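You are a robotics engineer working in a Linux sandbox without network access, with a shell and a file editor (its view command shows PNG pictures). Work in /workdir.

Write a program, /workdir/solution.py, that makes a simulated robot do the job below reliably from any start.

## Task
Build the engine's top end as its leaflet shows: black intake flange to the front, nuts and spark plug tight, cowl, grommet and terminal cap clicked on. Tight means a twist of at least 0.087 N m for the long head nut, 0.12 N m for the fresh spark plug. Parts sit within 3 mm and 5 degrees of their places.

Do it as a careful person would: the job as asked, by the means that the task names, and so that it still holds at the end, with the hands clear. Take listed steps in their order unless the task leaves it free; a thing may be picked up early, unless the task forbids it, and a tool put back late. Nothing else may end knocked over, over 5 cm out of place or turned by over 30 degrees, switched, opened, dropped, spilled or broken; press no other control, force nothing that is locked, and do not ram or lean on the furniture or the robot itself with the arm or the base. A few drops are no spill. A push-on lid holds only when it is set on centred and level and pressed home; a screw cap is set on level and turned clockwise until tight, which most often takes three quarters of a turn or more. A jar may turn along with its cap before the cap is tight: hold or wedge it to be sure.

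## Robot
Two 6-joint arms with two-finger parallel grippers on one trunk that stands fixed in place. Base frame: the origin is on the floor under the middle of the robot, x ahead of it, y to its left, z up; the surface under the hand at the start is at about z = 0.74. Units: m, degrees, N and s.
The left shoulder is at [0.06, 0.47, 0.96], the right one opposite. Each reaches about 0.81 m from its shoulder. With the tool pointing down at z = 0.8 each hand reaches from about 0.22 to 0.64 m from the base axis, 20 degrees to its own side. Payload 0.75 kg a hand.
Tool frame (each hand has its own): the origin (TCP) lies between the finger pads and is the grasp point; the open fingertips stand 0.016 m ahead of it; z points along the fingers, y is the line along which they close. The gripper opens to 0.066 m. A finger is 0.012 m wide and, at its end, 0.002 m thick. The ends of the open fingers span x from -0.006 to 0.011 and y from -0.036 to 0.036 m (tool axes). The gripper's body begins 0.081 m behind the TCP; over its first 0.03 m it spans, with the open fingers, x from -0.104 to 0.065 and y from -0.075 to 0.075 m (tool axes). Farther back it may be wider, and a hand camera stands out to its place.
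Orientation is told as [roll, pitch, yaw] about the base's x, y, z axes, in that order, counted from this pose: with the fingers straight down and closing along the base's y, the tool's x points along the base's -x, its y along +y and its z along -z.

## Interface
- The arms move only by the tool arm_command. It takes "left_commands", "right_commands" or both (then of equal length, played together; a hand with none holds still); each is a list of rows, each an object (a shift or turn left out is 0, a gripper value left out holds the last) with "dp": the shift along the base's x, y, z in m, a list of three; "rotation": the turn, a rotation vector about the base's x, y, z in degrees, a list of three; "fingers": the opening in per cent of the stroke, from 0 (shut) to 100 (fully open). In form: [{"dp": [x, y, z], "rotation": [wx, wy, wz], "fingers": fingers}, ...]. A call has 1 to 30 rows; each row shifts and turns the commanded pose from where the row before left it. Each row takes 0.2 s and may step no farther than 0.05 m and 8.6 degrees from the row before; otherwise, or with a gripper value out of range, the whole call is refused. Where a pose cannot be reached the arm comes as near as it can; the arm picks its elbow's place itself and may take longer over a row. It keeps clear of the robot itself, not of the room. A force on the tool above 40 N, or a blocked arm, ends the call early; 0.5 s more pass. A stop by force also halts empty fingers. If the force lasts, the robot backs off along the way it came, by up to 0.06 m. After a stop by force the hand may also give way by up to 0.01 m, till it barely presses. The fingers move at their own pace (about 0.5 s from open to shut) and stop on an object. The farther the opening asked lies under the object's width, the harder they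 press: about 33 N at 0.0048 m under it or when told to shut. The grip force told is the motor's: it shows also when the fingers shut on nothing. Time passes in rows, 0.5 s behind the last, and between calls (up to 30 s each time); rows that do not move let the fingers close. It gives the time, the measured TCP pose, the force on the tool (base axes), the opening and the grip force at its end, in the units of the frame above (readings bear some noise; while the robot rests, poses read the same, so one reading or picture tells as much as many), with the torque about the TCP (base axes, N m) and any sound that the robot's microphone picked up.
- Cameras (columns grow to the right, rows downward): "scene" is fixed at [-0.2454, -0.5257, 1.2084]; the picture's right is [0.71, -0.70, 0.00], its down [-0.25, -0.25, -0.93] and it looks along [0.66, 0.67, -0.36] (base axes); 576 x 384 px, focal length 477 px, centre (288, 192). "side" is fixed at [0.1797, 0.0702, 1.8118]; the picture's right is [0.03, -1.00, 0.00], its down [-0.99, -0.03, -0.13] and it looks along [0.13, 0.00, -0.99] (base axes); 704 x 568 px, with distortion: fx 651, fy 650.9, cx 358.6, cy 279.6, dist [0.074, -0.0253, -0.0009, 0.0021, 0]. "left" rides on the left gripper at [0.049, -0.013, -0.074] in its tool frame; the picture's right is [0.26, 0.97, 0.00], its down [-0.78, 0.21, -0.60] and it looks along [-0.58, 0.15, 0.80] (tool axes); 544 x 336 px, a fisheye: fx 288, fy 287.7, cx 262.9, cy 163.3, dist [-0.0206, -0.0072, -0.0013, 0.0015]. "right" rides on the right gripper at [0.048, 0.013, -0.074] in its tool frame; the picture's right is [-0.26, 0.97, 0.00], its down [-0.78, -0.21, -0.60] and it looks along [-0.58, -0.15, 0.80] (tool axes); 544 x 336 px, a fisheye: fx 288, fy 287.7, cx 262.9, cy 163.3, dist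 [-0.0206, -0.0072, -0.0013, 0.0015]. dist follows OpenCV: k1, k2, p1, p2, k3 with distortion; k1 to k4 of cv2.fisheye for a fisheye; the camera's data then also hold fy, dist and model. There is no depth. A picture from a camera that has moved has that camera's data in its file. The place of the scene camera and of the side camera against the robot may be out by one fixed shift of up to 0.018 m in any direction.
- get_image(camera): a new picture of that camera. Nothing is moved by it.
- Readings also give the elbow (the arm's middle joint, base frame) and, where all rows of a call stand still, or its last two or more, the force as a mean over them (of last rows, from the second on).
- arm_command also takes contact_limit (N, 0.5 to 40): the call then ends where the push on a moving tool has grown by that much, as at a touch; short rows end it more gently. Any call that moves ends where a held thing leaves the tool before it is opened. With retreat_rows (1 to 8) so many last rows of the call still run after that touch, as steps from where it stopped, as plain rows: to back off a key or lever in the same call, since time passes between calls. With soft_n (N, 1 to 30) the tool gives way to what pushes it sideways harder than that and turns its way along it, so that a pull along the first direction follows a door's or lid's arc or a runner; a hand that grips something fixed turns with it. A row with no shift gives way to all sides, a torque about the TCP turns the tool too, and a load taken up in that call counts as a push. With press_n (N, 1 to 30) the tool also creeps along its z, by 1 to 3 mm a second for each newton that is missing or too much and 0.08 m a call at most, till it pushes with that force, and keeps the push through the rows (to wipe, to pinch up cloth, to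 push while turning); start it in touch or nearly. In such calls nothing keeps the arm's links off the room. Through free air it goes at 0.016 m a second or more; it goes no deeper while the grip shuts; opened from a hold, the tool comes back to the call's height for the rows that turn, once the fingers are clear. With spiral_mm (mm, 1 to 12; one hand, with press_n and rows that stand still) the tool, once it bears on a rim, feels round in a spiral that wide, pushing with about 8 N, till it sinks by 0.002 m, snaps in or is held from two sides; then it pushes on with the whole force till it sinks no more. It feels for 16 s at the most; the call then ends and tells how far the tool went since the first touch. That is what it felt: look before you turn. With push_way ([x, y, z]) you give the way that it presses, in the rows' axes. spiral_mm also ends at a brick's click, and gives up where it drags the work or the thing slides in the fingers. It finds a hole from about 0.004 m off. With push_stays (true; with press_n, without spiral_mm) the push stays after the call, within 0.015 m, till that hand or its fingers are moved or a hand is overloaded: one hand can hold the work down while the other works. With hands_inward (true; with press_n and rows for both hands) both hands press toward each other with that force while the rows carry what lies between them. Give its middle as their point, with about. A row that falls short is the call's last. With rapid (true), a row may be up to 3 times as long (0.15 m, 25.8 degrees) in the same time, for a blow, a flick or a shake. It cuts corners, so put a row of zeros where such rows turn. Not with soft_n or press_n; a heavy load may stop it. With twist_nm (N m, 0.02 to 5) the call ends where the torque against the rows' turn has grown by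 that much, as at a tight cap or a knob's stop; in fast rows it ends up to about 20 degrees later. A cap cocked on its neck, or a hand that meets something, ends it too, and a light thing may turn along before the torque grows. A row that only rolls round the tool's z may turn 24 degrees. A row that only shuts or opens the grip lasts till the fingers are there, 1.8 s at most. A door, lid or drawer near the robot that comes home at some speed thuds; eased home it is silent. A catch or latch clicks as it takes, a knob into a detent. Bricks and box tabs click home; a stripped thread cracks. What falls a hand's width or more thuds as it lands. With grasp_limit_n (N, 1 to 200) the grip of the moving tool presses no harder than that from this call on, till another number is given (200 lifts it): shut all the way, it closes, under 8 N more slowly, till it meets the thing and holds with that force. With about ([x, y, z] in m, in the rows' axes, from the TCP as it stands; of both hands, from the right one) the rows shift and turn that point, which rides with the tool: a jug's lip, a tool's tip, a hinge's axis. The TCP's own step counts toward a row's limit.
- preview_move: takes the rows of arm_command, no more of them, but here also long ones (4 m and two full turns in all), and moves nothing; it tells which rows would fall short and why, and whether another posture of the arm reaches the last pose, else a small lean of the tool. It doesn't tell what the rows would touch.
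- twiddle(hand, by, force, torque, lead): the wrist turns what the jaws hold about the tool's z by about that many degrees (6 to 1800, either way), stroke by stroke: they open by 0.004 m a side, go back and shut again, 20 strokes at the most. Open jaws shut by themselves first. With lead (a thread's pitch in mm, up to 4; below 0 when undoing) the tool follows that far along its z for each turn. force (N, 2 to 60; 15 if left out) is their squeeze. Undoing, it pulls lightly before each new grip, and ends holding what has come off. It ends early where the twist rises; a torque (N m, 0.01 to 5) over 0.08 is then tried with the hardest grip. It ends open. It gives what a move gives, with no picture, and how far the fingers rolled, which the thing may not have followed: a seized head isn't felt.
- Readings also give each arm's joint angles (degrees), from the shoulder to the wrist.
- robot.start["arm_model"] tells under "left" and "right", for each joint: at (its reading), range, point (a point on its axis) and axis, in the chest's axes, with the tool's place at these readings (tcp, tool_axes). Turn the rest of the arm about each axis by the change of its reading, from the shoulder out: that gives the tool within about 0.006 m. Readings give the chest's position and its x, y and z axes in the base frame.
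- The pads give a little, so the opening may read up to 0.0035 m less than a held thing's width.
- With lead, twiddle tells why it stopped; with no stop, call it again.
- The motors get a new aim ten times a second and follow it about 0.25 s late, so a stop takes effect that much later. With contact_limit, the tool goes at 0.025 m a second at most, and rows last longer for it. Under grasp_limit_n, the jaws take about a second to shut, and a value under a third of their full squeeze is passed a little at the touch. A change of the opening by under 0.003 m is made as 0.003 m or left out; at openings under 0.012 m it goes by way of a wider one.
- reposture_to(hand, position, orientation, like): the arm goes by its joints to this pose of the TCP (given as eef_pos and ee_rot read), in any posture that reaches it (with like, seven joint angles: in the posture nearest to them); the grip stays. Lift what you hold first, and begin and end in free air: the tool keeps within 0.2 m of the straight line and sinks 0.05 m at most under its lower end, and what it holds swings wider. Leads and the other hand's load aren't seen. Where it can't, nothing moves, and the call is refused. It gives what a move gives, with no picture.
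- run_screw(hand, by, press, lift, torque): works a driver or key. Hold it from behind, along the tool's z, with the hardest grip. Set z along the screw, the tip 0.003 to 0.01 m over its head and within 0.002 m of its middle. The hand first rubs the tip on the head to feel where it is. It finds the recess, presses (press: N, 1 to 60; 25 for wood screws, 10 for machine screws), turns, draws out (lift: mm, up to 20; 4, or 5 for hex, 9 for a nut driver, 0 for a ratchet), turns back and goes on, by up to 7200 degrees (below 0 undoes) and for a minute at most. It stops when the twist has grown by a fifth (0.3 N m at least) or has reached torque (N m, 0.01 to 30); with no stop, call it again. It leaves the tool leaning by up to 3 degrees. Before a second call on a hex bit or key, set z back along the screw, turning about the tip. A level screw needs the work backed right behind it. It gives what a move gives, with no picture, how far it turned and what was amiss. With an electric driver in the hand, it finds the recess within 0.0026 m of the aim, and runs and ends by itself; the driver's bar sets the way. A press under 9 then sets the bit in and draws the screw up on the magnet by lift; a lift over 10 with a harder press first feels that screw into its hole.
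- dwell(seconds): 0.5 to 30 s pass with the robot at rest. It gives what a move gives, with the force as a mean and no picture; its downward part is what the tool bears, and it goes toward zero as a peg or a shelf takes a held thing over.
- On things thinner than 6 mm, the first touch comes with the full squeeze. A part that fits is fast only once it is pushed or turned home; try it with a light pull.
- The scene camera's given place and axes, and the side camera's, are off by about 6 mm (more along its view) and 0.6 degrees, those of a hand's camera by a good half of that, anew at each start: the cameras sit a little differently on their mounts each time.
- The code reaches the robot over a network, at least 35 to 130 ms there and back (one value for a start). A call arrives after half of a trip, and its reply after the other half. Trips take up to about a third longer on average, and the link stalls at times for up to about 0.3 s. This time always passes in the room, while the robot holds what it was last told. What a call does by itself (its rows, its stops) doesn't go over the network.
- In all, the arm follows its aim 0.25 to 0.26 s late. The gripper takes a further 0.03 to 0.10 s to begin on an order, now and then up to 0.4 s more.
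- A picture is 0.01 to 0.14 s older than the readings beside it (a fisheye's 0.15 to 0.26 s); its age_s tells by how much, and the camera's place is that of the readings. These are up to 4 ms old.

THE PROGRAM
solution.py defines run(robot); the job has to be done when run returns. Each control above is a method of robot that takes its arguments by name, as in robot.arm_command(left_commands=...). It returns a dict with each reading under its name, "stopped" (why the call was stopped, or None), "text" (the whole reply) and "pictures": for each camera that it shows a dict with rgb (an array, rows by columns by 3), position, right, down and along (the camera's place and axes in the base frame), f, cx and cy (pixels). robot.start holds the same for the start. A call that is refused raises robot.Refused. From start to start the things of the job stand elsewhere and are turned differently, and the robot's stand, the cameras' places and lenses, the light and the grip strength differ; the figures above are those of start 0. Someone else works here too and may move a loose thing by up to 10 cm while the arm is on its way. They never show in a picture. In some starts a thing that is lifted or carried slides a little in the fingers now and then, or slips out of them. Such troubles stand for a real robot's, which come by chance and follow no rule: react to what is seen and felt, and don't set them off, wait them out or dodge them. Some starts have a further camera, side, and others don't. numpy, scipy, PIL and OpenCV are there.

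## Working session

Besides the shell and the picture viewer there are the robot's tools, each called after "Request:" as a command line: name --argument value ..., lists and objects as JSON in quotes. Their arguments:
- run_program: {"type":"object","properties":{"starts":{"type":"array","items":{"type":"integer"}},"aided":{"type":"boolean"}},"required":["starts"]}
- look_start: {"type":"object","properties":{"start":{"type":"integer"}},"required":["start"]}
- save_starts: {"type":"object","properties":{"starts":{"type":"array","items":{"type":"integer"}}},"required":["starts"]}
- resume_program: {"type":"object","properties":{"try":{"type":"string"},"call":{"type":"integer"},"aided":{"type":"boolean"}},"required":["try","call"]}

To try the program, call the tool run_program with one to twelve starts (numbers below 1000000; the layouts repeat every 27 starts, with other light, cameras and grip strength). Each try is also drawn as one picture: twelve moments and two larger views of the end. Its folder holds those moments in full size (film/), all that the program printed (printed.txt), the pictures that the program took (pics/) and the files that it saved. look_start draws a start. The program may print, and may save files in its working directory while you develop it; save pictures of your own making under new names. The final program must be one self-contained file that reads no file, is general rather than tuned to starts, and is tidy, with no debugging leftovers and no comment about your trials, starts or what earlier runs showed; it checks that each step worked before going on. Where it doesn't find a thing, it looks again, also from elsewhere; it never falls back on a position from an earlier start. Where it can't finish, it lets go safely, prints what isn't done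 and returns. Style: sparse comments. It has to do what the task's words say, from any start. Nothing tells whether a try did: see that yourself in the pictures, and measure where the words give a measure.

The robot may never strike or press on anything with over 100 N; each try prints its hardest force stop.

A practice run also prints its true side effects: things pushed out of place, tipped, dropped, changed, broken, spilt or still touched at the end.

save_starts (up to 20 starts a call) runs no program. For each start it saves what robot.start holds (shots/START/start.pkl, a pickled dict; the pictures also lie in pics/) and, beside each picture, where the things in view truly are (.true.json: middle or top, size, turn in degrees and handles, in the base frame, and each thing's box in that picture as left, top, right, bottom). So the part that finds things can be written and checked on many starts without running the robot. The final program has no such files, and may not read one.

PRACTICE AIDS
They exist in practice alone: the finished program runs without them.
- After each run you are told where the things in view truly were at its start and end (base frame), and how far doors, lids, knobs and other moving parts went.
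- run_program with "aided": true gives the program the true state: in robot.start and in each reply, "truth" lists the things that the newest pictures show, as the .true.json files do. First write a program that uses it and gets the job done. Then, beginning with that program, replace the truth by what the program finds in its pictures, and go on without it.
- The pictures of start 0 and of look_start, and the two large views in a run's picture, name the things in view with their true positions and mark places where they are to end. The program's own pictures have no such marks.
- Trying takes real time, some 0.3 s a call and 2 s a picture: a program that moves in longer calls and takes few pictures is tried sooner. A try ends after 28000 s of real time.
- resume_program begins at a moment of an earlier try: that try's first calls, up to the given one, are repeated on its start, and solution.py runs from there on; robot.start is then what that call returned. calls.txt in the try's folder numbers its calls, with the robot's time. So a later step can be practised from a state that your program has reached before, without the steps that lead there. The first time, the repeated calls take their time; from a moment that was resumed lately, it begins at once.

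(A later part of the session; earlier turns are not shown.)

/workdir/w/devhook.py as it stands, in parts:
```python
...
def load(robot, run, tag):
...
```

```bash
cd /workdir/w; cat devhook.py full.py lg.sh sh.py; sed -n '/def arc/,/def fingers/p' src_old1/e_arm.py; ls /workdir /workdir/w
```

```text
# ================================================================ DEV
import pickle, time, sys, os, traceback
np.set_printoptions(precision=2, suppress=True, linewidth=200)
DEV = dict(calls=0, n=0, views=[], t0=time.time())
_call, _look = Rig.call, Arm.look
LOG = open('log.txt', 'w')
def log(*a): print('[%d|%d]' % (DEV['calls'], DEV['n']), *a, flush=True, file=LOG)
def call(self, name, **k):
    r = _call(self, name, **k); DEV['calls'] += 1
    if name != 'get_image' and (r.get('stopped') or 'short' in r.get('text', '')):
        log('STOP', name, r.get('stopped'), [l[:300] for l in r['text'].split('\n') if 'short' in l or 'note' in l.lower()])
    if name == 'get_image': DEV['pic'] = list(r['pictures'].values())[0]; DEV['truth'] = r.get('truth')
    return r
def look(self):
    v = _look(self); v.n = DEV['n']
    p = {k: x for k, x in DEV['pic'].items() if k != 'rgb'}
    cv2.imwrite('v%04d.png' % v.n, v.rgb[:, :, ::-1])
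    extra = DEV['snap']() if 'snap' in DEV else {}
    pickle.dump(dict(pic=p, side=self.side, q=v.q, hand=v.hand.local, mount=self.mount, gap=v.gap, truth=DEV['truth'], call=DEV['calls'],
                     other=self.rig.other(self).hand, other_gap=self.rig.other(self).gap, **extra), open('v%04d.pkl' % v.n, 'wb'))
    DEV['n'] += 1
    return v
Rig.call, Arm.look = call, look

LAY={0:(0,0),1:(0,0),3:(0,0),21:(0,0),5:(0,-50),6:(0,-50),23:(0,-50),15:(0,50),26:(0,50),11:(0,100),8:(50,0),10:(50,0),12:(50,0),13:(50,0),19:(50,0),25:(50,0),4:(50,-50),16:(50,-50),18:(50,-50),22:(50,-50),9:(50,-100),24:(50,100),20:(100,0),2:(100,-50),7:(100,-100),14:(100,50),17:(150,0)}
START = int(os.getcwd().split('start')[-1].split('_')[0])
ORIGIN = np.array([440 + LAY[START % 27][0], 30 + LAY[START % 27][1], 740.])
def shots():
    sys.path.insert(0, '/workdir/w'); c = os.getcwd(); os.chdir('/workdir'); import tr; T = tr.truth(START % 27); os.chdir(c)
    return [(t['name'], np.array(t['centre']) * 1e3 - ORIGIN, t['yaw'], t.get('tilt', 0), np.array(t['size']) * 1e3) for t in T]

NAMED = dict(base=BASE_GASKET, barrel=BARREL, copper=COPPER_GASKET, head=HEAD, washer=WASHER, nut=NUT, plug=PLUG, cowl=COWL, grommet=GROMMET, cap=CAP)
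def kind_of(n): return NAMED.get(n.split()[0] if 'gasket' in n else n.split()[-1])
def error_of(part):
    c = [(np.array(t['centre']) * 1e3 - ORIGIN, t) for t in DEV.get('truth') or [] if kind_of(t['name']) is part.kind]
    if not c: return 'unseen'
    p, t = min(c, key=lambda c: norm(c[0] - part.middle)); mid = carry(part.pose, [-3 * (part.kind is BARREL), 0, part.kind.height / 2])
    return 'TRUE%s err%s yaw %.0f tilt %s' % (p.round(), (mid - p).round(1), wrapped(heading(part.pose[:, 0]) - t['yaw'] - 90, part.kind.period or 1), t.get('tilt', 0))
def save(bench, tag, seats=()):
    S = dict(calls=DEV['calls'], n=DEV['n'], arms=[dict(shoulder=a.calibration.shoulder, values=a.calibration.values, sights=a.calibration.sights, mount=a.mount, command=a.command, bias=a.bias, drift=a.drift, held_gap=a.held_gap) for a in bench.rig.arms],
             parts=[(p.kind.name, p.local, p.mounted, p.parent and p.parent.side) for p in bench.things], unknown=bench.unknown, seats=[(s.done, s.part and bench.things.index(s.part)) for s in seats], staged=[p.staged for p in bench.things], last_seen={k.name: v for k, v in bench.last_seen.items()})
    pickle.dump(S, open('%s.state' % tag, 'wb'))
def load(robot, run, tag):
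    S = pickle.load(open('/workdir/runs/%03d_start%d/%s.state' % (run, START, tag), 'rb')); rig = Rig.__new__(Rig)
    rig.robot, rig.reply, rig.still, rig.clicks = robot, dict(robot.start), False, 0; rig.arms = []
    for side, c in zip(('left', 'right'), S['arms']):
        s = 1 if side == 'left' else -1
        a = Arm.__new__(Arm); a.rig, a.side, a.shoulder = rig, side, shift(60, s * 470, 960); a.parked = joints_for(inverse(a.shoulder) @ tool_pose((330, s * 370, 1040), -s * 20, 3))
        a.calibration = Calibration(c['shoulder']); a.calibration.values = c['values']; a.calibration.sights = c['sights']
        a.slipped = False; a.mount, a.command, a.bias, a.drift, a.held, a.held_gap = c['mount'], c['command'], c['bias'], c['drift'], None, c.get('held_gap', 0); rig.arms.append(a)
    rig.left, rig.right = rig.arms; DEV['calls'] = S['calls']; b = Bench(rig)
    for n, T, m, h in S['parts']:
        p = Part([k for k in KINDS if k.name == n][0], T); p.mounted = m; b.things.append(p)
        if h: p.parent = getattr(rig, h); p.parent.held = p
    if 'unknown' in S: b.unknown = S['unknown']; b.unseen[:] = False; b.floor = clutter_heights(b.unknown, rig.left.base[0, 3] + 116); DEV['n'] = S['n']
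    b.seats = seats()
    for p, f in zip(b.things, S.get('staged', ())): p.staged = f
    b.last_seen = {k: S['last_seen'][k.name] for k in KINDS if k.name in S.get('last_seen', {})}
    for s, (done, i) in zip(b.seats, S.get('seats', ())): s.done, s.part = done, None if i is None else b.things[i]
    return b
def shot(views, bodies, part, tag='o'):
    ims = []
    for v in views:
        c = v.project(part.middle); R = int((part.kind.radius * 1.25 + part.kind.height * .3 + 16) * 288 / norm(part.middle - v.eye)); s = 200 / R
        A = np.array([[-s, 0, 200 + s * c[0]], [0, -s, 200 + s * c[1]]]); a = cv2.warpAffine(np.ascontiguousarray(v.rgb[:, :, ::-1]), A, (400, 400), flags=cv2.INTER_CUBIC); a = ((a / 255.) ** .75 * 255).astype(np.uint8)
        for b in bodies:
            e = v.outline(b, bodies)
            if len(e):
                P, uv, n, _ = v.across(b.pose, e); d, t = v.find_edges(uv, n, 1.5)
                for p, k in zip(uv, (t > .15) & (abs(d) < .8)): cv2.circle(a, tuple(int(x) for x in (A @ np.r_[p, 1]) * 16), 14, ((0, 255, 0) if b is part else (255, 200, 0)) if k else (255, 0, 255), -1, cv2.LINE_AA, 4)
        cv2.putText(a, str(v.n), (4, 16), 0, .55, (0, 255, 255), 2); cv2.imwrite('%s%04d.jpg' % (tag, v.n), a)
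def true_of(name):
    return [(np.round(np.array(t['centre']) * 1e3 - ORIGIN), t['yaw'], t.get('tilt')) for t in DEV['truth'] or [] if name in t['name']]
_call2 = Rig.call
def call2(self, name, **k):
    r = _call2(self, name, **k)
    if r.get('sound') or 'sound' in r.get('text', '').lower() or 'heard' in r.get('text', '').lower(): log('SOUND', {k: v for k, v in r.items() if 'sound' in k}, [l for l in r['text'].split('\n') if 'sound' in l.lower() or 'heard' in l.lower()])
    return r
Rig.call = call2
TRACE = []
_call3 = Rig.call
def call3(self, name, **k):
    r = _call3(self, name, **k)
    if name != 'get_image' and hasattr(self, 'arms'):
        side = 'left' if 'left_commands' in k or k.get('hand') == 'left' else 'right'; a = getattr(self, side); rows = k.get(side + '_commands', [])
        e = dict(call=DEV['calls'], name=name, side=side, before=a.command.copy(), q=a.q, rows=rows, t=r['time_s'], force=a.reading('force'), torque=a.reading('torque'), gap=a.gap, stopped=r.get('stopped'), opts={x: y for x, y in k.items() if 'commands' not in x}, hand=a.hand, joints=r[side + '_joint angles'])
        with open('trace.pkl', 'ab') as f: pickle.dump(e, f)
    return r
Rig.call = call3


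RESUME = os.path.exists('/workdir/w/resume.txt') and open('/workdir/w/resume.txt').read().split()
UPTO = 16
_deliver, _secure = Job.deliver, Job.secure
def deliver(self, seat):
    DEV['k'] = DEV.get('k', 0) + 1
    log('=== deliver', self.seats.index(seat), seat.kind.name, 't=%.0f' % self.rig.reply['time_s'], 'real %.0f' % (time.time() - DEV['t0']))
    save(self.bench, 'c%d' % DEV['calls'], self.seats); return _deliver(self, seat)
def secure(self, seat):
    if seat.lead or seat.kind in PRESS_GAP: save(self.bench, 'c%d' % DEV['calls'], self.seats)
    return _secure(self, seat)
Job.deliver, Job.secure = deliver, secure
def run(robot):
    try:
        if RESUME and robot.start['time_s'] > 1:
            job = Job.__new__(Job); job.bench = load(robot, int(RESUME[0]), RESUME[1]); job.rig, job.seats = job.bench.rig, job.bench.seats
        else:
            job = Job(robot); job.get_ready()
        try:
            for seat in job.seats[:UPTO]:
                if not seat.done: job.mount(seat)
        except Trouble as trouble:
            log('STOPPED', trouble); print('Stopped:', trouble)
        job.stand_clear()
        print('done', sum(s.done for s in job.seats), 't=%.0f' % job.rig.reply['time_s'], 'real %.0f' % (time.time() - DEV['t0']))
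    except Exception:
        log(traceback.format_exc()); print(traceback.format_exc()[-700:])
#!/bin/bash
# lg.sh [run] [start]: log of a run, squeezed
cd /workdir; if [ -n "$1" ]; then d=$(ls -d runs/$(printf %03d $1)_start${2:-*} | head -1); else d=$(ls -dt runs/* | head -1); fi; echo $d
sed -E 's/np.float64//g; s/array//g; s/\.0\]/]/g; s/([0-9]\.[0-9]{2})[0-9]+/\1/g; s/ +/ /g; s/\[ /[/g; s/ \]/]/g; s/([0-9])\.([] ,])/\1\2/g; s/-0([] ,])/0\1/g; s/([^0-9])0\./\1./g; s/anchors/A/; s/ hand \[[^]]*\]//; s/measure/M/; s/ yaw -?0//' $d/log.txt | cut -c1-200
import sys,glob,cv2
sys.path.insert(0,'/workdir/w')
from mont import mont
# sh.py run start [cols scale] [indices]
run,start=int(sys.argv[1]),sys.argv[2]; cols=int(sys.argv[3]) if len(sys.argv)>3 else 4; sc=float(sys.argv[4]) if len(sys.argv)>4 else .8
d='/workdir/runs/%03d_start%s/'%(run,start); fs=[]
for a in sys.argv[5:]:
    k='v' if a[0]=='v' else 'o'; a=a.lstrip('vo'); r=a.split('-')
    for i in range(int(r[0]),int(r[-1])+1): fs+=glob.glob(d+'%s%04d.%s'%(k,i,'jpg' if k=='o' else 'png'))
fs=fs or sorted(glob.glob(d+'o*.jpg'))
ims=[cv2.imread(f)[::-1,::-1].copy() if f.endswith('png') else cv2.imread(f) for f in fs]
mont(ims,cols,'/workdir/w/m.png',sc,[f[-8:-4] if f.endswith('png') else '' for f in fs]); print(len(fs))
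    def arc(self, q, start=None, pace=1.0):
        """Joint readings from start to q, evenly by the joints."""
        start = self.q if start is None else start
        poses = links(np.linspace(start, q, 9))[2]
        d = offset(poses[1:], poses[:-1])
        count = int(max(norm(d[:, :3]).sum() / 6.5, norm(d[:, 3:]).sum() / 28, np.abs(q - start).max() / 8) / pace) + 1
        return np.linspace(start, q, count + 1)[1:]

    def line(self, T, start=None, step=8.0):
        """Joint readings that take the hand straight to T."""
        start = self.hand if start is None else start
        d = offset(T, start)
        count = int(max(norm(d[3:]) / step, norm(d[:3]) / 5)) + 1
        return self.joints(np.array([nudged(start, d * (i + 1) / count) for i in range(count)]))

    def steer(self, T, step=8.0, **options):
        path = self.line(T, step=step)
        if joint_margin(path).min() < -6:
            raise Trouble(f'the {self.side} arm cannot reach that far')
        return self.follow(path, **options)

    def settle(self, q):
        """One small correction toward these readings, learning what the lag model misses."""
        before = self.q
        self.follow([q])
        miss, moved = self.q - q, np.abs(self.q - before) > 0.04
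        for row, way in enumerate((1, -1)):
            asked = (q - before) * way > 0.04
            self.bias[row] += asked * np.where(moved, 0.4, 0.8) * np.clip(miss, -0.5, 0.5)

    def home_in(self, T, probes, tolerance, height=1.5, tries=10):
        """Settles on T till the probe points, given in the hand's frame, are that near sideways and in height."""
        q = self.joints(T)
        if joint_margin(q) < -6:
            raise Trouble(f'the {self.side} arm cannot reach that far')
        for _ in range(tries):
            miss = carry(self.hand, probes) - carry(T, probes)
            if norm(miss[:, :2]).max() < tolerance and abs(miss[:, 2].mean()) < height:
                return True
            self.settle(q)
            tolerance *= 1.05
        return False

    def fingers(self, gap, force=None):
/workdir:
pics
runs
shots
solution.py
start0
w

/workdir/w:
__pycache__
a.png
b.png
base0.py
base1.py
base2.py
build.sh
cal.pkl
cal2.pkl
cal3.pkl
dev.py
devhook.py
eng.pkl
f1.py
f2.py
fit0.py
full.py
g1.py
g2.py
g3.py
g4.py
g5.py
g6.py
h1.py
h2.py
h3.py
h4.py
h5.py
h6.py
h7.py
h8.py
i1.py
i2.py
i3.py
i4.py
i5.py
i6.py
i7.py
k1.py
k2.py
kin.py
lg.sh
m.png
m1.png
m2.png
mask.pkl
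mont.py
p1.py
q1.py
q2.py
q3.py
q4.py
q5.py
q6.py
q7.py
q8.py
q9.py
r1.py
r10.py
r2.py
r3.py
r4.py
r5.py
r6.py
r7.py
r8.py
r9.py
sets.pkl
sh.py
src
src_old1
t1.py
t2.py
t3.py
t4.py
t5.py
t6.py
t7.py
t8.py
t9.py
tr.py
trace.py
u1.py
u2.py
u3.py
u4.py
u5.py
u6.py
u7.py
x1.py
x10.py
x11.py
x12.py
x2.py
x3.py
x4.py
x5.py
x6.py
x7.py
x8.py
x9.py
xm.py
y1.py
y2.py
y3.py
y4.py
y5.py
y6.py
y7.py
y8.py
y9.py
z1.py
```

```bash
cd /workdir/w; cat z1.py; sed -n '/def reset/,/def arc/p' src_old1/e_arm.py; cat dev.py; cat p1.py; df -h /workdir | tail -1; du -sh /workdir/runs
```

```text
def tip(arm): return carry(arm.hand, TIP)
def run(robot):
    rig = Rig(robot); rng = np.random.default_rng(START); out = {}
    for arm in rig.arms: arm.order(arm.parked); log(rig.reply['time_s'])
    Ks = [(.25, .2, 5), (.25, 0, 5), (.15, .15, 5), (.35, .35, 5)]
    arm = rig.arms[START % 2]; s = 1 if arm.side == 'left' else -1
    p, az, tilt = (((470, -s * 10, 925), -s * 48, 25), ((330, s * 230, 880), -s * 40, 10), ((545, 0, 925), -s * 40, 38))[START // 2 % 3]
    for i in range(18):
        T = shift(-500, 0, -740) @ tool_pose(np.add(p, rng.normal(0, 6, 3)), az + rng.normal(0, 20), tilt); Z = lambda z: shift(z=z) @ T
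        for K in Ks:
            arm.bias[:] = 0; arm.LEAST = np.r_[.2, K[:2], 0, 0, 0]; n = DEV['calls']
            arm.move(arm.joints(Z(22)) + rng.normal(0, 3, 6) * [1, .3, 0, 1, 1, 1] + [0, -2, 3, 0, 0, 0]); log(rig.reply['time_s'])
            arm.hover(Z(0), .6 if K[2] > 0 else 0, abs(K[2])); h = tip(arm) - carry(Z(0), TIP)
            arm.step(Z(-6))
            out.setdefault(K, []).append((DEV['calls'] - n, h, tip(arm) - carry(Z(-6), TIP), arm.q[2]))
    arm.order(arm.parked); pickle.dump(out, open('out.pkl', 'wb'))
    def reset(self, q):
        """Goes to these joints by an absolute order, so that the commanded pose is known."""
        T = self.shoulder @ links(q)[2]
        like = np.insert(q * ([-1, 1, 1, -1, 1, -1] if self.side == 'left' else 1), 2, 0)
        self.rig.call('reposture_to', hand=self.side, position=list(T[:3, 3] / 1000), like=list(like),
                      orientation=list(Rotation.from_matrix((T @ DOWN)[:3, :3]).as_euler('xyz', degrees=True)))
        self.command = np.array(q, float)

    def send(self, commands, **options):
        """Plays joint commands as rows; a plain number among them sets the fingers' gap. False where the robot stopped early."""
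        steps, last = [], self.command
        for q in commands:
            if np.ndim(q) == 0:
                steps.append((last, dict(fingers=float(np.clip(q / WIDE * 100, 0, 100)))))
                continue
            d = offset(links(q)[2], links(last)[2])
            count = int(max(norm(d[:3]) / 7.9, norm(d[3:]) / 42, np.abs(q - last).max() / 9)) + 1
            steps += [(last + (q - last) * (i + 1) / count, {}) for i in range(count)]
            last = q
        while steps:
            batch, steps = steps[:30], steps[30:]
            poses = links([self.command] + [q for q, _ in batch])[2]
            rows = [dict(dp=list(d[3:] / 1000), rotation=list(d[:3]), **grip) for d, (_, grip) in zip(offset(poses[1:], poses[:-1]), batch)]
            reply = self.rig.call('arm_command', **{self.side + '_commands': rows}, **options)
            self.command = batch[-1][0]
            stopped = reply['stopped'] or 'short by' in reply['text']
            if stopped:
                self.command = self.q
            if self.held and (self.gap < 0.4 * self.held_gap or 'left the tool' in str(stopped)):
                self.slipped = True
                raise Trouble(f'the {self.held.kind.name} slipped from the fingers')
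            if stopped:
                return False
        return True

    def lag(self, q, way):
        load = weight_torques(q)
        sag = np.array([0, 0.17 + 0.13 * load[1], 0.45, 0.9 * load[3], 0.15, 0])
        band = np.array([0.11, 0.21 + 0.08 * load[1], 0.4, 0.18, 0.2, 0.1])
        return sag - way * band + np.where(way > 0, self.bias[0], self.bias[1])

    def follow(self, path, **options):
        """Moves the joints themselves through these readings, with gaps among them as in send."""
        last, command, commands = self.q, self.command, []
        for q in path:
            if np.ndim(q) == 0:
                commands += [command, q]
                continue
            moves = np.abs(q - last) > 0.04
            command = np.where(moves, q - self.lag(q, np.sign(q - last)), command)
            last = np.where(moves, q, last)
            commands.append(command)
        return self.send(commands, **options)

    def resync(self, q, gain=0.4):
        """After a move to q through free air: the commanded pose creeps away from what the rows add up to."""
        miss = self.q - q
        self.command = self.command + miss * np.where(np.abs(miss) > 0.8, 0.8, gain)

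    def arc(self, q, start=None, pace=1.0):
import glob,pickle,sys,os,time
sys.path.insert(0,'/workdir/w')
for f in sorted(glob.glob('/workdir/w/src/[a-y]_*.py')): exec(compile(open(f).read(),f,'exec'))
from mont import mont
np.set_printoptions(precision=2,suppress=True,linewidth=200)
def rpy_pose(p,rpy):
    T=np.eye(4); T[:3,:3]=Rotation.from_euler('xyz',rpy,degrees=True).as_matrix(); T=T@DOWN; T[:3,3]=np.array(p)*1e3; return T
def cam_pose(p):
    T=np.eye(4); T[:3,:3]=Rotation.from_matrix(np.c_[p['right'],p['down'],p['along']]).as_matrix(); T[:3,3]=np.array(p['position'])*1e3; return T
def old(run,i,start='*'):
    f=sorted(glob.glob('/workdir/runs/%03d_start%s/%02d_*.pkl'%(run,start,i)))[0]; r=pickle.load(open(f,'rb')); h=list(r['pictures'])[0]; p=r['pictures'][h]
    T=rpy_pose(r[h+'_eef_pos'],r[h+'_ee_rot']); v=View(p,T,inverse(T)@cam_pose(p),r[h+'_finger_gap']*1e3); v.r=r; v.h=h; v.read=T; v.p=p; v.name='%d_%d'%(run,i); return v
def drawv(v,bodies,size=500,blockers=(),pad=15,gamma=1.,box=None,dots=True):
    U=[];C=[]
    for b in bodies:
        e=v.outline(b,list(bodies)+list(blockers))
        if len(e):
            P,uv,n,_=v.across(b.pose,e); d,t=v.find_edges(uv,n,1.5); U.append(uv); C.append((t>.15)&(abs(d)<.8))
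    if not U: U=[np.array([[0,0],[543,335.]])]; C=[np.zeros(2,bool)]
    uv=np.concatenate(U); ok=np.concatenate(C); c=uv if box is None else v.project(box)
    x0,y0=np.clip(c.min(0)-pad,0,[500,290]).astype(int); x1,y1=np.clip(c.max(0)+pad,[x0+20,y0+20],[544,336]).astype(int)
    s=size/max(x1-x0,y1-y0); a=v.rgb[y0:y1,x0:x1,::-1]
    if gamma!=1: a=((a/255.)**gamma*255).astype(np.uint8)
    a=cv2.resize(a,None,fx=s,fy=s,interpolation=cv2.INTER_CUBIC)
    if dots:
      for p,k in zip(uv,ok): cv2.circle(a,tuple(int(x) for x in ((p-[x0,y0]+.5)*s-.5)*16),18,(0,255,0) if k else (255,0,255),-1,cv2.LINE_AA,4)
    return np.ascontiguousarray(a[::-1,::-1])
def fitshape(make,par,names,pairs,free,reaches=(4,3,2,2,1.5,1.5),blockers=lambda v:(),pri=3.):
    """pairs: (view, body); make(par,view)->Shape"""
    frames=list(free); nf=len(names); p0=dict(par)
    for reach in reaches:
        N=nf+6*len(frames); H=np.zeros((N,N)); g=np.zeros(N); cache={}; res=[]
        for v,b in pairs:
            key=v.gap if getattr(make,'gap',0) else 0
            if key not in cache:
                s0=make(par,v); D=[]
                for n in names:
                    for eps in (1e-3,-1e-3):
                        s1=make({**par,n:par[n]+eps},v)
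                        if s1.edges.shape==s0.edges.shape and abs(s1.edges[:,:3]-s0.edges[:,:3]).max()<.3: break
                    D.append((s1.edges[:,:3]-s0.edges[:,:3])/eps if s1.edges.shape==s0.edges.shape else 0*s0.edges[:,:3])
                s0.edges=np.c_[s0.edges,np.arange(len(s0.edges))]; cache[key]=s0,np.array(D).reshape(nf,len(s0.edges),3)
            s0,D=cache[key]; b.shape=s0; T=b.pose
            e=s0.edges[s0.facing(carry(inverse(T),v.eye))]; e=e[v.shows(v.project(carry(T,e[:,:3])))]
            for o in [b]+list(blockers(v)):
                k=inverse(o.pose); e=e[~o.shape.hides(carry(k@T,e[:,:3]),carry(k,v.eye))]
            if len(e)<4: continue
            P,uv,n,sl=v.across(T,e); d,t=v.find_edges(uv,n,reach); J=np.zeros((len(P),N)); i=e[:,-1].astype(int)
            J[:,:nf]=((D[:,i]@T[:3,:3].T)*sl).sum(2).T
            for k,f in enumerate(frames):
                sg=(f in b.chain())-(f in v.camera.chain())
                if sg:
                    A=f.parent.pose[:3,:3] if f.parent else np.eye(3); J[:,nf+6*k:nf+6*k+6]=sg*np.c_[np.radians(np.cross(P-f.pose[:3,3],sl))@A,sl@A]
            w=t/(1+(d/(.3*reach))**2)/(.4*reach)**2; c=np.flatnonzero(abs(J).sum(0)); H[np.ix_(c,c)]+=J[:,c].T@(J[:,c]*w[:,None]); g+=J.T@(w*d); res.append(abs(d[t>.3])); v.sup=np.mean((t>.15)&(abs(d)<.8))
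        pr=np.concatenate([np.full(nf,pri**-2.)]+[np.asarray(free[f][1],float)**-2 for f in frames]); dr=np.concatenate([[par[n]-p0[n] for n in names]]+[offset(f.local,free[f][0]) for f in frames])
        x=np.linalg.solve(H+np.diag(pr),g-pr*dr)
        for i,n in enumerate(names): par[n]+=x[i]
        for k,f in enumerate(frames): f.local=nudged(f.local,x[nf+6*k:nf+6*k+6])
    C=np.linalg.inv(H+np.diag(pr))
    print(' '.join('%s=%.2f(%.2f)'%(n,par[n],C[i,i]**.5) for i,n in enumerate(names)),'| med %.3f'%np.median(np.concatenate(res)),'sup %.2f'%np.mean([v.sup for v,b in pairs if hasattr(v,'sup')]))
def nv(run,start,i):
    d='/workdir/runs/%03d_start%d/v%04d'%(run,start,i); r=pickle.load(open(d+'.pkl','rb')); p=dict(r['pic']); p['rgb']=cv2.imread(d+'.png')[:,:,::-1]
    v=View(p,r['hand'],r['mount'],r['gap']); v.r=r; v.q=r['q']; v.side=r['side']; v.n=i; return v
def crop(v,P,R,size=450,gamma=.75):
    c=v.project(np.array(P,float)); s=size/2/(R*288/norm(np.array(P)-v.eye))
    A=np.array([[-s,0,size/2+s*c[0]],[0,-s,size/2+s*c[1]]]); a=cv2.warpAffine(np.ascontiguousarray(v.rgb[:,:,::-1]),A,(size,size),flags=cv2.INTER_CUBIC)
    return ((a/255.)**gamma*255).astype(np.uint8),A
def over(v,P,R,bodies,size=450,gamma=.75):
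    a,A=crop(v,P,R,size,gamma)
    for b in bodies:
        e=v.outline(b,bodies)
        if len(e):
            _,uv,n,_=v.across(b.pose,e); d,t=v.find_edges(uv,n,1.5)
            for p,k in zip(uv,(t>.15)&(abs(d)<.8)): cv2.circle(a,tuple(int(x) for x in (A@np.r_[p,1])*16),16,(0,255,0) if k else (255,0,255),-1,cv2.LINE_AA,4)
    return a
NAMED = dict(base=BASE_GASKET, barrel=BARREL, copper=COPPER_GASKET, head=HEAD, washer=WASHER, nut=NUT, plug=PLUG, cowl=COWL, grommet=GROMMET, cap=CAP)
def st(run,start,tag):
    S=pickle.load(open('/workdir/runs/%03d_start%d/%s.state'%(run,start,tag),'rb')); out=[]
    for n,T,m,h in S['parts']:
        p=Part([k for k in KINDS if k.name==n][0],T); p.mounted=m; p.side=h; out.append(p)
    return out
class Fake:
    def __init__(s): s.start={}
    def put(s,side,q,gap=66.):
        T=shift(60,470 if side=='left' else -470,960)@links(q)[2]
        s.start.update({side+'_eef_pos':T[:3,3]/1e3,side+'_ee_rot':Rotation.from_matrix((T@DOWN)[:3,:3]).as_euler('xyz',degrees=True),side+'_finger_gap':gap/1e3})
def offline(run,start,tag):
    global START,ORIGIN,log,DEV
    src=open('/workdir/w/devhook.py').read(); DEV={}; START=start; log=lambda *a:print(*a)
    exec(src[src.index('LAY='):src.index('START =')],globals()); ORIGIN=np.array([440+LAY[start%27][0],30+LAY[start%27][1],740.])
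    exec(src[src.index('NAMED = '):src.index('def shot(')],globals())
    f=Fake(); S=pickle.load(open('/workdir/runs/%03d_start%d/%s.state'%(run,start,tag),'rb'))
    for side,c in zip(('left','right'),S['arms']): f.put(side,c['command'])
    globals()['shot']=lambda *a,**k:None
    return load(f,run,tag)
SURV={s:(34 if s<=116 else 35 if s in(118,119,120,121,123,125) else 36) for s in range(108,135)}
def survey(start):
    run=SURV[start]; out=[]
    for l in open('/workdir/runs/%03d_start%d/log.txt'%(run,start)):
        if ' survey ' in l and 'SAVED' not in l:
            a,b=l.split()[2:4]; out+=[nv(run,start,i) for i in range(int(a),int(b))]
    b=offline(run,start,'survey')
    for v in out: v.arm=getattr(b.rig,v.side); v.hand.local=v.arm.calibration.hand(v.q)
    return b,out
exec(open('w/dev.py').read())
cv2.setNumThreads(1)
def bench_of(s):
    b,V=survey(s); truth=b.things
    things,unknown=pickle.load(open('/tmp/det%d.pkl'%s,'rb'))
    K={k.name:k for k in KINDS}
    b.things=[Part(K[n],T) for n,T in things if n!='washer']+[p for p in truth if p.kind is WASHER]
    b.unknown=unknown; b.unseen[:]=False; b.floor=clutter_heights(b.unknown,b.rig.left.base[0,3]+116)
    return b
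if __name__=='__main__':
  for s in map(int,sys.argv[1:]):
    b=bench_of(s); out=[]; t=time.time()
    for seat in seats():
        L=[]
        log=lambda *a:L.append(a)
        pl=[Planner(b,p,seat) for p in b.loose(seat.kind)]
        p=min(pl,key=lambda p:min(p.at_rest(a).min() for a in b.rig.arms))
        c,arm,way,tw,stage=p.first_leg()
        out.append('%s %s%.0f(%.0f)t%.0f%s'%(seat.kind.name.split()[0][:4],arm.side[0].upper(),c,p.at_rest(arm)[:,way].min(),lean(seat.kind.tools[way]@DOWN),'' if stage is None else 'S'))
        p.part.local=seat.pose; p.part.mounted=True
    print(s-108,'%.0fs'%(time.time()-t),' '.join(out),flush=True)
/dev/vda        252G  2.9G   79G   4% /
1.2G	/workdir/runs
```

View /workdir/start0/pics/000_side.png

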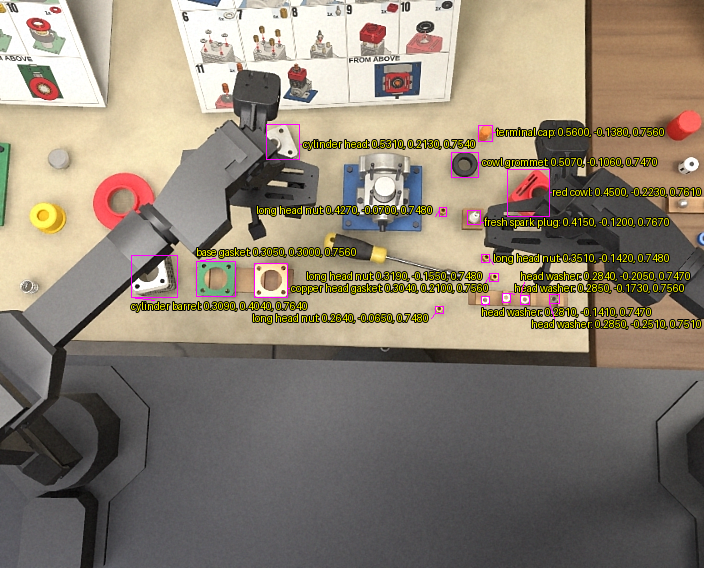

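```bash
cd /workdir; w/lg.sh 37 135 > /tmp/l37.txt; grep -n "=== deliver" /tmp/l37.txt | cut -c1-70 | tr '\n' ';'; echo; n=$(grep -n "=== deliver 8" /tmp/l37.txt | head -1 | cut -d: -f1); sed -n "$n,+45p" /tmp/l37.txt; python - <<'E'
import pickle
s=pickle.load(open('shots/0/start.pkl','rb'))
print([j['range'] for j in s['arm_model']['left']['joints']] if 'joints' in s['arm_model']['left'] else s['arm_model']['left'])
E
```

```text
15:[144|45] === deliver 0 base gasket t=188 real 166;30:[200|60] === deliver 1 barrel t=283 real 243;48:[266|78] === deliver 2 copper gasket t=365 real 320;62:[314|91] === deliver 3 head t=425 real 400;82:[406|110] === deliver 4 washer t=520 real 484;103:[491|123] === deliver 4 washer t=617 real 617;119:[550|136] === deliver 5 washer t=690 real 740;133:[594|145] === deliver 6 washer t=764 real 803;146:[647|150] === deliver 6 washer t=858 real 870;178:[808|173] === deliver 6 washer t=1020 real 2463;191:[860|178] === deliver 6 washer t=1114 real 2526;195:[868|180] === deliver 6 washer t=1133 real 2541;202:[891|187] === deliver 6 washer t=1181 real 2579;213:[933|190] === deliver 6 washer t=1243 real 2626;217:[940|192] === deliver 6 washer t=1258 real 2640;229:[995|199] === deliver 6 washer t=1337 real 2696;240:[1035|202] === deliver 6 washer t=1394 real 2743;251:[1072|205] === deliver 6 washer t=1447 real 2784;262:[1113|208] === deliver 6 washer t=1506 real 2828;274:[1147|211] === deliver 6 washer t=1561 real 2870;284:[1188|218] === deliver 6 washer t=1627 real 2921;296:[1231|227] === deliver 7 washer t=1691 real 2999;311:[1290|234] === deliver 7 washer t=1780 real 3084;326:[1347|241] === deliver 7 washer t=1856 real 3150;338:[1389|244] === deliver 7 washer t=1908 real 3180;356:[1468|257] === deliver 7 washer t=2003 real 3311;368:[1508|260] ===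 deliver 7 washer t=2056 real 3342;381:[1559|266] === deliver 7 washer t=2116 real 3378;394:[1611|272] === deliver 7 washer t=2177 real 3414;407:[1654|278] === deliver 7 washer t=2229 real 3447;422:[1718|286] === deliver 7 washer t=2312 real 3516;434:[1759|289] === deliver 7 washer t=2363 real 3550;450:[1828|299] === deliver 7 washer t=2450 real 3628;462:[1873|302] === deliver 7 washer t=2503 real 3663;478:[1934|312] === deliver 8 nut t=2591 real 3729;497:[2091|324] === deliver 9 nut t=2934 real 4099;501:[2098|326] === deliver 9 nut t=2946 real 4107;515:[2146|329] === deliver 9 nut t=3011 real 4153;536:[2248|344] === deliver 9 nut t=3133 real 4273;549:[2296|351] === deliver 9 nut t=3201 real 4326;560:[2338|354] === deliver 9 nut t=3249 real 4355;564:[2343|355] === deliver 9 nut t=3257 real 4361;
[1934|312] === deliver 8 nut t=2591 real 3729
[1934|312] plan nut right cost 15 direct 15 pick 14 way 24 w 10.0 tilt 36 
[1941|314] examine nut right [((.78), ([-.35, -.22, .34]), 0)] TRUE[-89 -172 8] err[-.8 .2 .2] yaw -3 tilt 0
[1941|314] plan nut right cost 15 direct 15 pick 14 way 24 w 10.0 tilt 36 
[1944|315] last look .81/142 [0 0 0 -.1 0 .1] TRUE[-89 -172 8] err[-.8 .2 .3] yaw -2 tilt 0
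[1952|315] at grasp [-3.4 -6.2 -2.6] pinch .0 F [2 1 1]
[1959|315] at grasp [-.1 0 1.3] pinch .0 F [-2 -4 2]
[1962|315] at grasp [1.9 .8 -.3] pinch .0 F [-2 -3 1]
[1969|315] at grasp [-2.9 -4 -1.9] pinch .0 F [0 0 0]
[1970|315] gap 9.1 for 10.0 force 33.6
[1971|315] watch [200 30 -91 0] 46
[1977|317] M .90/78 .48/131 A .39 .49 grip [1.2 .6 -.1 -.4 -.3 .3] at [25.3 25.3 164.9] lean 3.3 gap 9.1 F [2 1 2] TRUE[25 26 172] err[.7 -.7 .9] yaw -1 tilt 4
[1985|317] hover [-.1 .2 0 -.1 .1 2.2]
[1990|319] M .88/76 .76/82 A .38 .53 grip [-.9 -.9 -.3 -.5 0 .4] at [20.8 19.2 154.6] lean .2 gap 9.1 F [-2 -5 0] TRUE[20 20 162] err[.8 -.8 .6] tilt 0
[1997|321] check nut .78 [.6 -1 6.6] lean .4 yaw 36 TRUE[20 20 162] err[.5 -1 .5] yaw -2 tilt 0
[1997|321] best tool left 7 yaw 315 tilt 12
[2002|322] approach [0 0 0 0 0 0]
[2081|322] strokes 38 10.7 10.4 10.1 9.4 9.4 9.5 9.4 9.4 9.4 9.4 9.4 9.4 9.4 9.4 9.4 9.4 9.4 9.4 9.4 9.4 9.4 9.4 9.4 9.4 9.4 9.4 9.4 9.4 9.4 9.4 9.4 9.4 9.4 9.4 9.5 10.7 9.4 10.7
[2091|324] check nut .71 [.4 -.2 1.2] lean 1.7 yaw -9 TRUE[20 20 156] err[.3 -.4 1.1] tilt 0
[2091|324] === deliver 9 nut t=2934 real 4099
[2091|324] plan nut right cost 8 direct 8 pick 7 way 21 w 10.0 tilt 18 
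[2098|326] examine nut right [] TRUE[-133 -169 5] err[11.6 -15.8 3.1] yaw 26 tilt 90
[2098|326] TROUBLE the nut is no longer where it was
[2098|326] === deliver 9 nut t=2946 real 4107
[2098|326] plan nut right cost 8 direct 8 pick 7 way 21 w 10.0 tilt 18 
[2105|328] examine nut right [((.77), ([-.21, .01, .23]), 0)] TRUE[-176 -95 8] err[-.1 0 .2] yaw 1 tilt 0
[2105|328] plan nut right cost 8 direct 8 pick 7 way 21 w 10.0 tilt 18 
[2108|329] last look .86/142 [0 0 0 -.2 .3 .1] TRUE[-176 -95 8] err[-.1 -.2 .6] yaw -1 tilt 0
[2113|329] at grasp [1.9 4.4 1.8] pinch .0 F [-2 -3 1]
[2117|329] at grasp [4.5 1.8 3.5] pinch .0 F [-2 -2 1]
[2124|329] at grasp [-2.3 -.5 .5] pinch .0 F [0 0 1]
[2131|329] at grasp [-.7 -.8 .8] pinch .0 F [1 0 2]
[2132|329] gap 9.1 for 10.0 force 33.2
[2133|329] watch [240 30 -97 0] 45
[2135|329] STOP arm_command None ['right hand out of reach, approached as far as the arm can: row 15 (row 15: the arm is stretched; short by .00 m and 2.0 degrees)']
[2135|329] TROUBLE the right arm was stopped on its way
[2143|329] set down [-.3 .2 .1 -.8 -2.6 .3] F [-2 -3 4]
[2146|329] === deliver 9 nut t=3011 real 4153
[2146|329] plan nut right cost 8 direct 8 pick 7 way 21 w 10.0 tilt 18 
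[2154|331] examine nut right [((.8), ([.29, .03, -.03]), 0)] TRUE[-65 -100 8] err[-.2 .5 0] tilt 0
[2154|331] plan nut right cost 8 direct 8 pick 7 way 21 w 10.0 tilt 18 
[2157|332] last look .83/142 [0 0 0 -.1 .1 0] TRUE[-65 -100 8] err[-.2 .4 .1] yaw -1 tilt 0
[2163|332] at grasp [.3 -.7 -.2] pinch .0 F [-2 -4 2]
[2164|332] gap 9.1 for 10.0 force 33.4
[2165|332] watch [240 30 -82 0] 48
[2170|334] M .88/74 .62/120 A .53 .59 grip [0 .4 -.2 -.7 -.1 .9] at [-8.9 -11.9 161.6] lean 2.3 gap 9.1 F [3 1 9] TRUE[-9 -12 169] err[.4 0 .6] tilt 2
{'at': [41.8, 11.8, 0.0, 82.01, 0.02, 87.25, 41.56], 'range': [[-175.0, 175.0], [-104.0, 70.0], [0.0, 0.0], [2.0, 178.0], [-175.0, 175.0], [-105.0, 126.0], [-175.0, 175.0]], 'point': [[0.06, 0.47, -0.0481], [0.06, 0.47, 0.0], [0.06, 0.47, 0.0], [0.1492, 0.3903, 0.2815], [0.298, 0.2573, 0.2682], [0.3724, 0.1908, 0.2615], [0.3709, 0.192, 0.1568]], 'axis': [[0.0, 0.0, -1.0], [0.6665, 0.7455, 0.0], [0.0, 0.0, 0.0], [0.6665, 0.7455, 0.0], [-0.7439, 0.665, 0.0665], [0.6665, 0.7455, -0.0004], [0.0141, -0.0121, 0.9998]], 'slides': [False, False, False, False, False, False, False], 'tcp': [0.3696, 0.1932, 0.0618], 'tool_axes': [[-0.9999, 0.0032, 0.0134], [0.0034, 0.9999, 0.0121], [-0.0133, 0.0121, -0.9998]]}
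```

```bash
cd /workdir; sed -n "515,536p" /tmp/l37.txt | cut -c1-170; sed -n "15,82p" /tmp/l37.txt | grep -v "at grasp\|plan\|last look" | cut -c1-170
```

```text
[2146|329] === deliver 9 nut t=3011 real 4153
[2146|329] plan nut right cost 8 direct 8 pick 7 way 21 w 10.0 tilt 18 
[2154|331] examine nut right [((.8), ([.29, .03, -.03]), 0)] TRUE[-65 -100 8] err[-.2 .5 0] tilt 0
[2154|331] plan nut right cost 8 direct 8 pick 7 way 21 w 10.0 tilt 18 
[2157|332] last look .83/142 [0 0 0 -.1 .1 0] TRUE[-65 -100 8] err[-.2 .4 .1] yaw -1 tilt 0
[2163|332] at grasp [.3 -.7 -.2] pinch .0 F [-2 -4 2]
[2164|332] gap 9.1 for 10.0 force 33.4
[2165|332] watch [240 30 -82 0] 48
[2170|334] M .88/74 .62/120 A .53 .59 grip [0 .4 -.2 -.7 -.1 .9] at [-8.9 -11.9 161.6] lean 2.3 gap 9.1 F [3 1 9] TRUE[-9 -12 169] err[.4 0 .6] tilt 2
[2179|334] hover [.3 -.2 -.2 1.3 1.2 4.2]
[2184|336] M .86/72 .52/58 A .58 .59 grip [.2 -1.5 -.3 .1 .1 -1.2] at [-22.6 -17.4 158.4] lean 1.7 gap 9.1 F [-3 -5 2] TRUE[-23 -17 165] err[.2 -.3 1.4] tilt 2
[2194|336] hover [0 .2 -.7 -2.6 .7 2.9]
[2199|338] M .92/72 .54/57 A .54 .57 grip [-1.9 -.4 -.4 .1 .4 0] at [-19.8 -20.7 155.6] lean .6 gap 9.2 F [-4 -7 3] TRUE[-20 -20 162] err[.3 -.8 1.6] yaw 1 tilt 0
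[2209|338] hover [-.3 .2 .1 .3 -1.3 -.2]
[2214|340] M .93/72 .53/55 A .57 .59 grip [1.6 .2 .2 -.1 -.3 -.4] at [-19.3 -15.9 158.4] lean 3.1 gap 9.1 F [-3 -5 6] TRUE[-20 -15 165] err[.5 -.6 1.4] yaw 1 tilt 4
[2224|340] hover [-.4 .2 .1 -.1 -.2 -.3]
[2229|342] M .90/72 .57/54 A .57 .60 grip [-1.1 -.6 .3 .3 .2 -.1] at [-19.8 -20.7 155.6] lean .1 gap 9.2 F [-1 -3 1] TRUE[-20 -20 162] err[.2 -.7 1.6] tilt 0
[2239|342] hover [-.1 -.1 -.1 .5 -2.5 3.4]
[2244|344] M .88/76 .56/75 A .61 .61 grip [-2.1 -.8 -.1 -1 .4 3.6] at [-19.7 -20.6 155.5] lean .3 gap 9.2 F [-8 -15 14] TRUE[-20 -20 162] err[.3 -.6 1.5] tilt 0
[2246|344] STOP arm_command stopped in row 1 (right hand): the held thing left the tool; the commanded pose is now the Md one []
[2246|344] TROUBLE the nut slipped from the fingers
[2248|344] === deliver 9 nut t=3133 real 4273
[144|45] === deliver 0 base gasket t=188 real 166
[152|47] examine base gasket left [((.95), ([-.3 , .4 , .62]), 1)] TRUE[-135 270 16] err[-.9 .7 0] tilt 0
[161|48] gap 59.5 for 60 force 6.7
[162|48] watch [240 10 83 0] 65
[168|50] M .87/195 .57/138 A .80 .83 grip [-.6 -.9 -1.1 0 0 .3] at [-.2 -1.4 169] lean 1.1 gap 59.5 F [0 -1 1] TRUE[0 -1 170] err[-.2 -.4 -.3] tilt 1
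[172|52] M .82/194 .68/152 A .69 .80 grip [.1 .2 .1 0 0 -.1] at [.4 2.3 159.8] lean .5 gap 59.5 F [-2 2 0] TRUE[0 2 161] err[.4 .3 -.4] tilt 1
[181|52] hover [-.1 -.1 .3 -.6 -.9 3.3]
[185|54] M .81/181 .74/112 A .65 .74 grip [0 -.8 -.1 .1 0 -.1] at [-.4 .3 144.9] lean 1.1 gap 59.5 F [1 -2 1] TRUE[-1 0 146] err[.6 .3 -.3] tilt 1
[189|56] M .79/165 .70/104 A .60 .79 grip [-.1 .1 .3 .2 -.1 -.2] at [-.6 1 111.1] lean .4 gap 59.5 F [2 -3 2] TRUE[-1 1 112] err[.4 0 -.1] tilt 1
[193|58] M .73/137 .72/47 A .67 .70 grip [.5 0 .1 0 0 -.1] at [-.6 .9 91.1] lean .8 gap 59.4 F [0 0 14] TRUE[0 1 92] err[-.6 -.2 -.2] tilt 1
[200|60] check base gasket .54 [.7 -.9 -.1] lean 1.5 yaw -180 TRUE[0 -1 83] err[.7 0 -.5] tilt 0
[200|60] === deliver 1 barrel t=283 real 243
[209|62] examine barrel left [((.87), ([.21, -.58, .6]), 0)] TRUE[-131 374 24] err[-.6 .1 0] tilt 0
[212|63] intake .40
[224|64] gap 57.5 for 58 force 32.9
[225|64] watch [200 10 83 0] 42
[230|66] M .73/342 .69/349 A .55 .81 grip [.4 -1.1 .3 -.7 -.2 .1] at [-4 1.2 166] lean 1.8 gap 57.5 F [0 0 -1] TRUE[-7 0 189] err[.1 .5 1] tilt 0
[234|68] M .77/343 .72/323 A .53 .79 grip [-.3 .7 -.3 .6 .2 -.1] at [1.8 .7 159] lean 1.1 gap 57.5 F [6 -6 -1] TRUE[-1 0 182] err[.2 1 1] yaw 1 tilt 2
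[242|68] hover [.1 -.1 .1 .3 -.1 1.2]
[246|70] M .83/342 .23/472 A .58 .83 grip [-.6 .1 -.3 .2 .5 -.3] at [-.1 -.4 144] lean .7 gap 57.5 F [0 0 0] TRUE[-3 -1 166] err[.2 .5 2] yaw 1 tilt 0
[250|72] M .88/343 .30/450 A .44 .75 grip [.1 -1.5 .1 -1.1 -.1 -.1] at [-.3 .9 115.3] lean 2.0 gap 57.5 F [-1 1 -1] TRUE[-3 0 137] err[-.4 .1 2.3] yaw 1 tilt 1
[251|72] hover [.3 .2 .2 .2 .7 -.6]
[255|74] M .67/319 .33/386 A .37 .69 grip [0 .2 .1 .1 0 .1] at [-.7 .1 103] lean .5 gap 57.5 F [0 0 -1] TRUE[-3 0 125] err[-.5 .1 2] yaw 1 tilt 1
[259|76] M .75/291 .49/316 A .44 .74 grip [.3 -1 .2 -.8 -.3 .1] at [-.3 .9 84.5] lean .9 gap 57.5 F [0 1 6] TRUE[-3 0 108] err[-.5 .6 .4] tilt 1
[266|78] check barrel .69 [0 .3 .2] lean .3 yaw -1 TRUE[-3 0 108] err[-.1 .2 -.5] tilt 0
[266|78] === deliver 2 copper gasket t=365 real 320
[274|80] examine copper gasket left [((.95), ([-.19, .62, -.27]), 1)] TRUE[-136 180 16] err[-.3 .6 -.2] yaw -90 tilt 0
[286|81] gap 54.0 for 54 force 4.3
[287|81] watch [240 10 83 0] 48
[292|83] M .86/187 .53/188 A .64 .64 grip [-.5 -.5 -1.4 .2 0 .5] at [-1.3 .7 167.9] lean .7 gap 53.6 F [1 -1 2] TRUE[-1 0 168] err[-.3 .7 .4] yaw -90 tilt 1
[296|85] M .85/187 .37/196 A .62 .62 grip [.3 .4 -.1 0 0 -.2] at [1.9 1.2 160.9] lean 1.2 gap 53.6 F [-5 6 -1] TRUE[2 1 161] err[-.1 .2 .4] yaw 90 tilt 0
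[299|85] hover [.3 .1 -.1 .4 -.3 2.2]
[303|87] M .71/168 .48/168 A .58 .59 grip [-.7 2.6 -.3 .3 -.1 -1.3] at [-.7 .3 147] lean 2.8 gap 53.6 F [-3 3 -1] TRUE[0 0 147] err[-.7 .2 .5] yaw 90 tilt 2
[307|89] M .75/162 .52/163 A .66 .57 grip [0 -.4 -.3 .1 -.1 0] at [.4 -.9 143] lean .6 gap 53.6 F [4 -4 2] TRUE[1 -1 143] err[-.6 .1 .5] yaw -89 tilt 1
[314|91] check copper gasket .74 [.5 -.9 .7] lean .5 yaw -179 TRUE[0 -1 132] err[.5 .1 .6] yaw -89 tilt 0
[314|91] === deliver 3 head t=425 real 400
[322|93] examine head left [((.8), ([-.25, .33, .22]), 1)] TRUE[91 183 14] err[0 .2 -.8] tilt 0
[330|94] gap 22.4 for 22 force 33.1
[331|94] watch [240 10 113 0] 46
[336|96] M .72/236 .42/281 A .55 .60 grip [-.2 -.3 -.2 -.6 0 .1] at [-5.3 -2.7 169.2] lean .4 gap 22.4 F [0 0 0] TRUE[-5 -3 181] err[-.2 .4 1.8] tilt 1
[340|98] M .74/236 .41/283 A .71 .62 grip [.3 .5 0 0 0 .1] at [2.9 3.5 160.8] lean .7 gap 22.4 F [1 -2 0] TRUE[3 4 174] err[0 -.6 .4] tilt 1
[349|98] hover [0 .1 .3 1.2 .9 2.8]
[353|100] M .78/237 .42/283 A .61 .60 grip [.1 .5 0 .3 -.1 -.2] at [3.3 1.4 158.1] lean .4 gap 22.4 F [3 -4 2] TRUE[3 1 171] err[.3 .4 .7] yaw -1 tilt 0
[363|100] hover [-.4 -.4 -.2 -.4 -1.7 7.2]
[367|102] M .78/236 .46/279 A .58 .58 grip [0 1 -.1 .4 0 -.2] at [-.5 -2.7 157.8] lean .3 gap 22.4 F [1 0 14] TRUE[-1 -3 171] err[.5 .4 .4] tilt 0
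[377|102] hover [-.3 0 .1 .5 -1.7 4.8]
[381|104] M .78/235 .45/280 A .69 .61 grip [-.2 .8 .3 .4 .1 -.3] at [1.2 -2.1 158] lean .3 gap 22.4 F [0 1 14] TRUE[1 -2 171] err[.1 0 .6] tilt 0
[391|104] hover [-.2 -.2 0 1.5 .4 2.3]
[395|106] M .82/229 .49/276 A .56 .58 grip [.1 .2 0 .1 0 0] at [1.1 -.3 145.9] lean .4 gap 22.4 F [0 0 0] TRUE[1 -1 159] err[.2 .7 .5] tilt 0
[399|108] M .68/212 .44/255 A .67 .65 grip [.3 .1 -.2 .1 -.1 -.2] at [-.8 .4 133.4] lean .2 gap 22.4 F [8 -6 -2] TRUE[-1 0 147] err[.2 .5 .1] tilt 0
[406|110] check head .56 [.2 -.8 .8] lean .8 yaw 179 TRUE[0 -1 147] err[.3 .4 -.3] yaw -1 tilt 0
[406|110] === deliver 4 washer t=520 real 484
```

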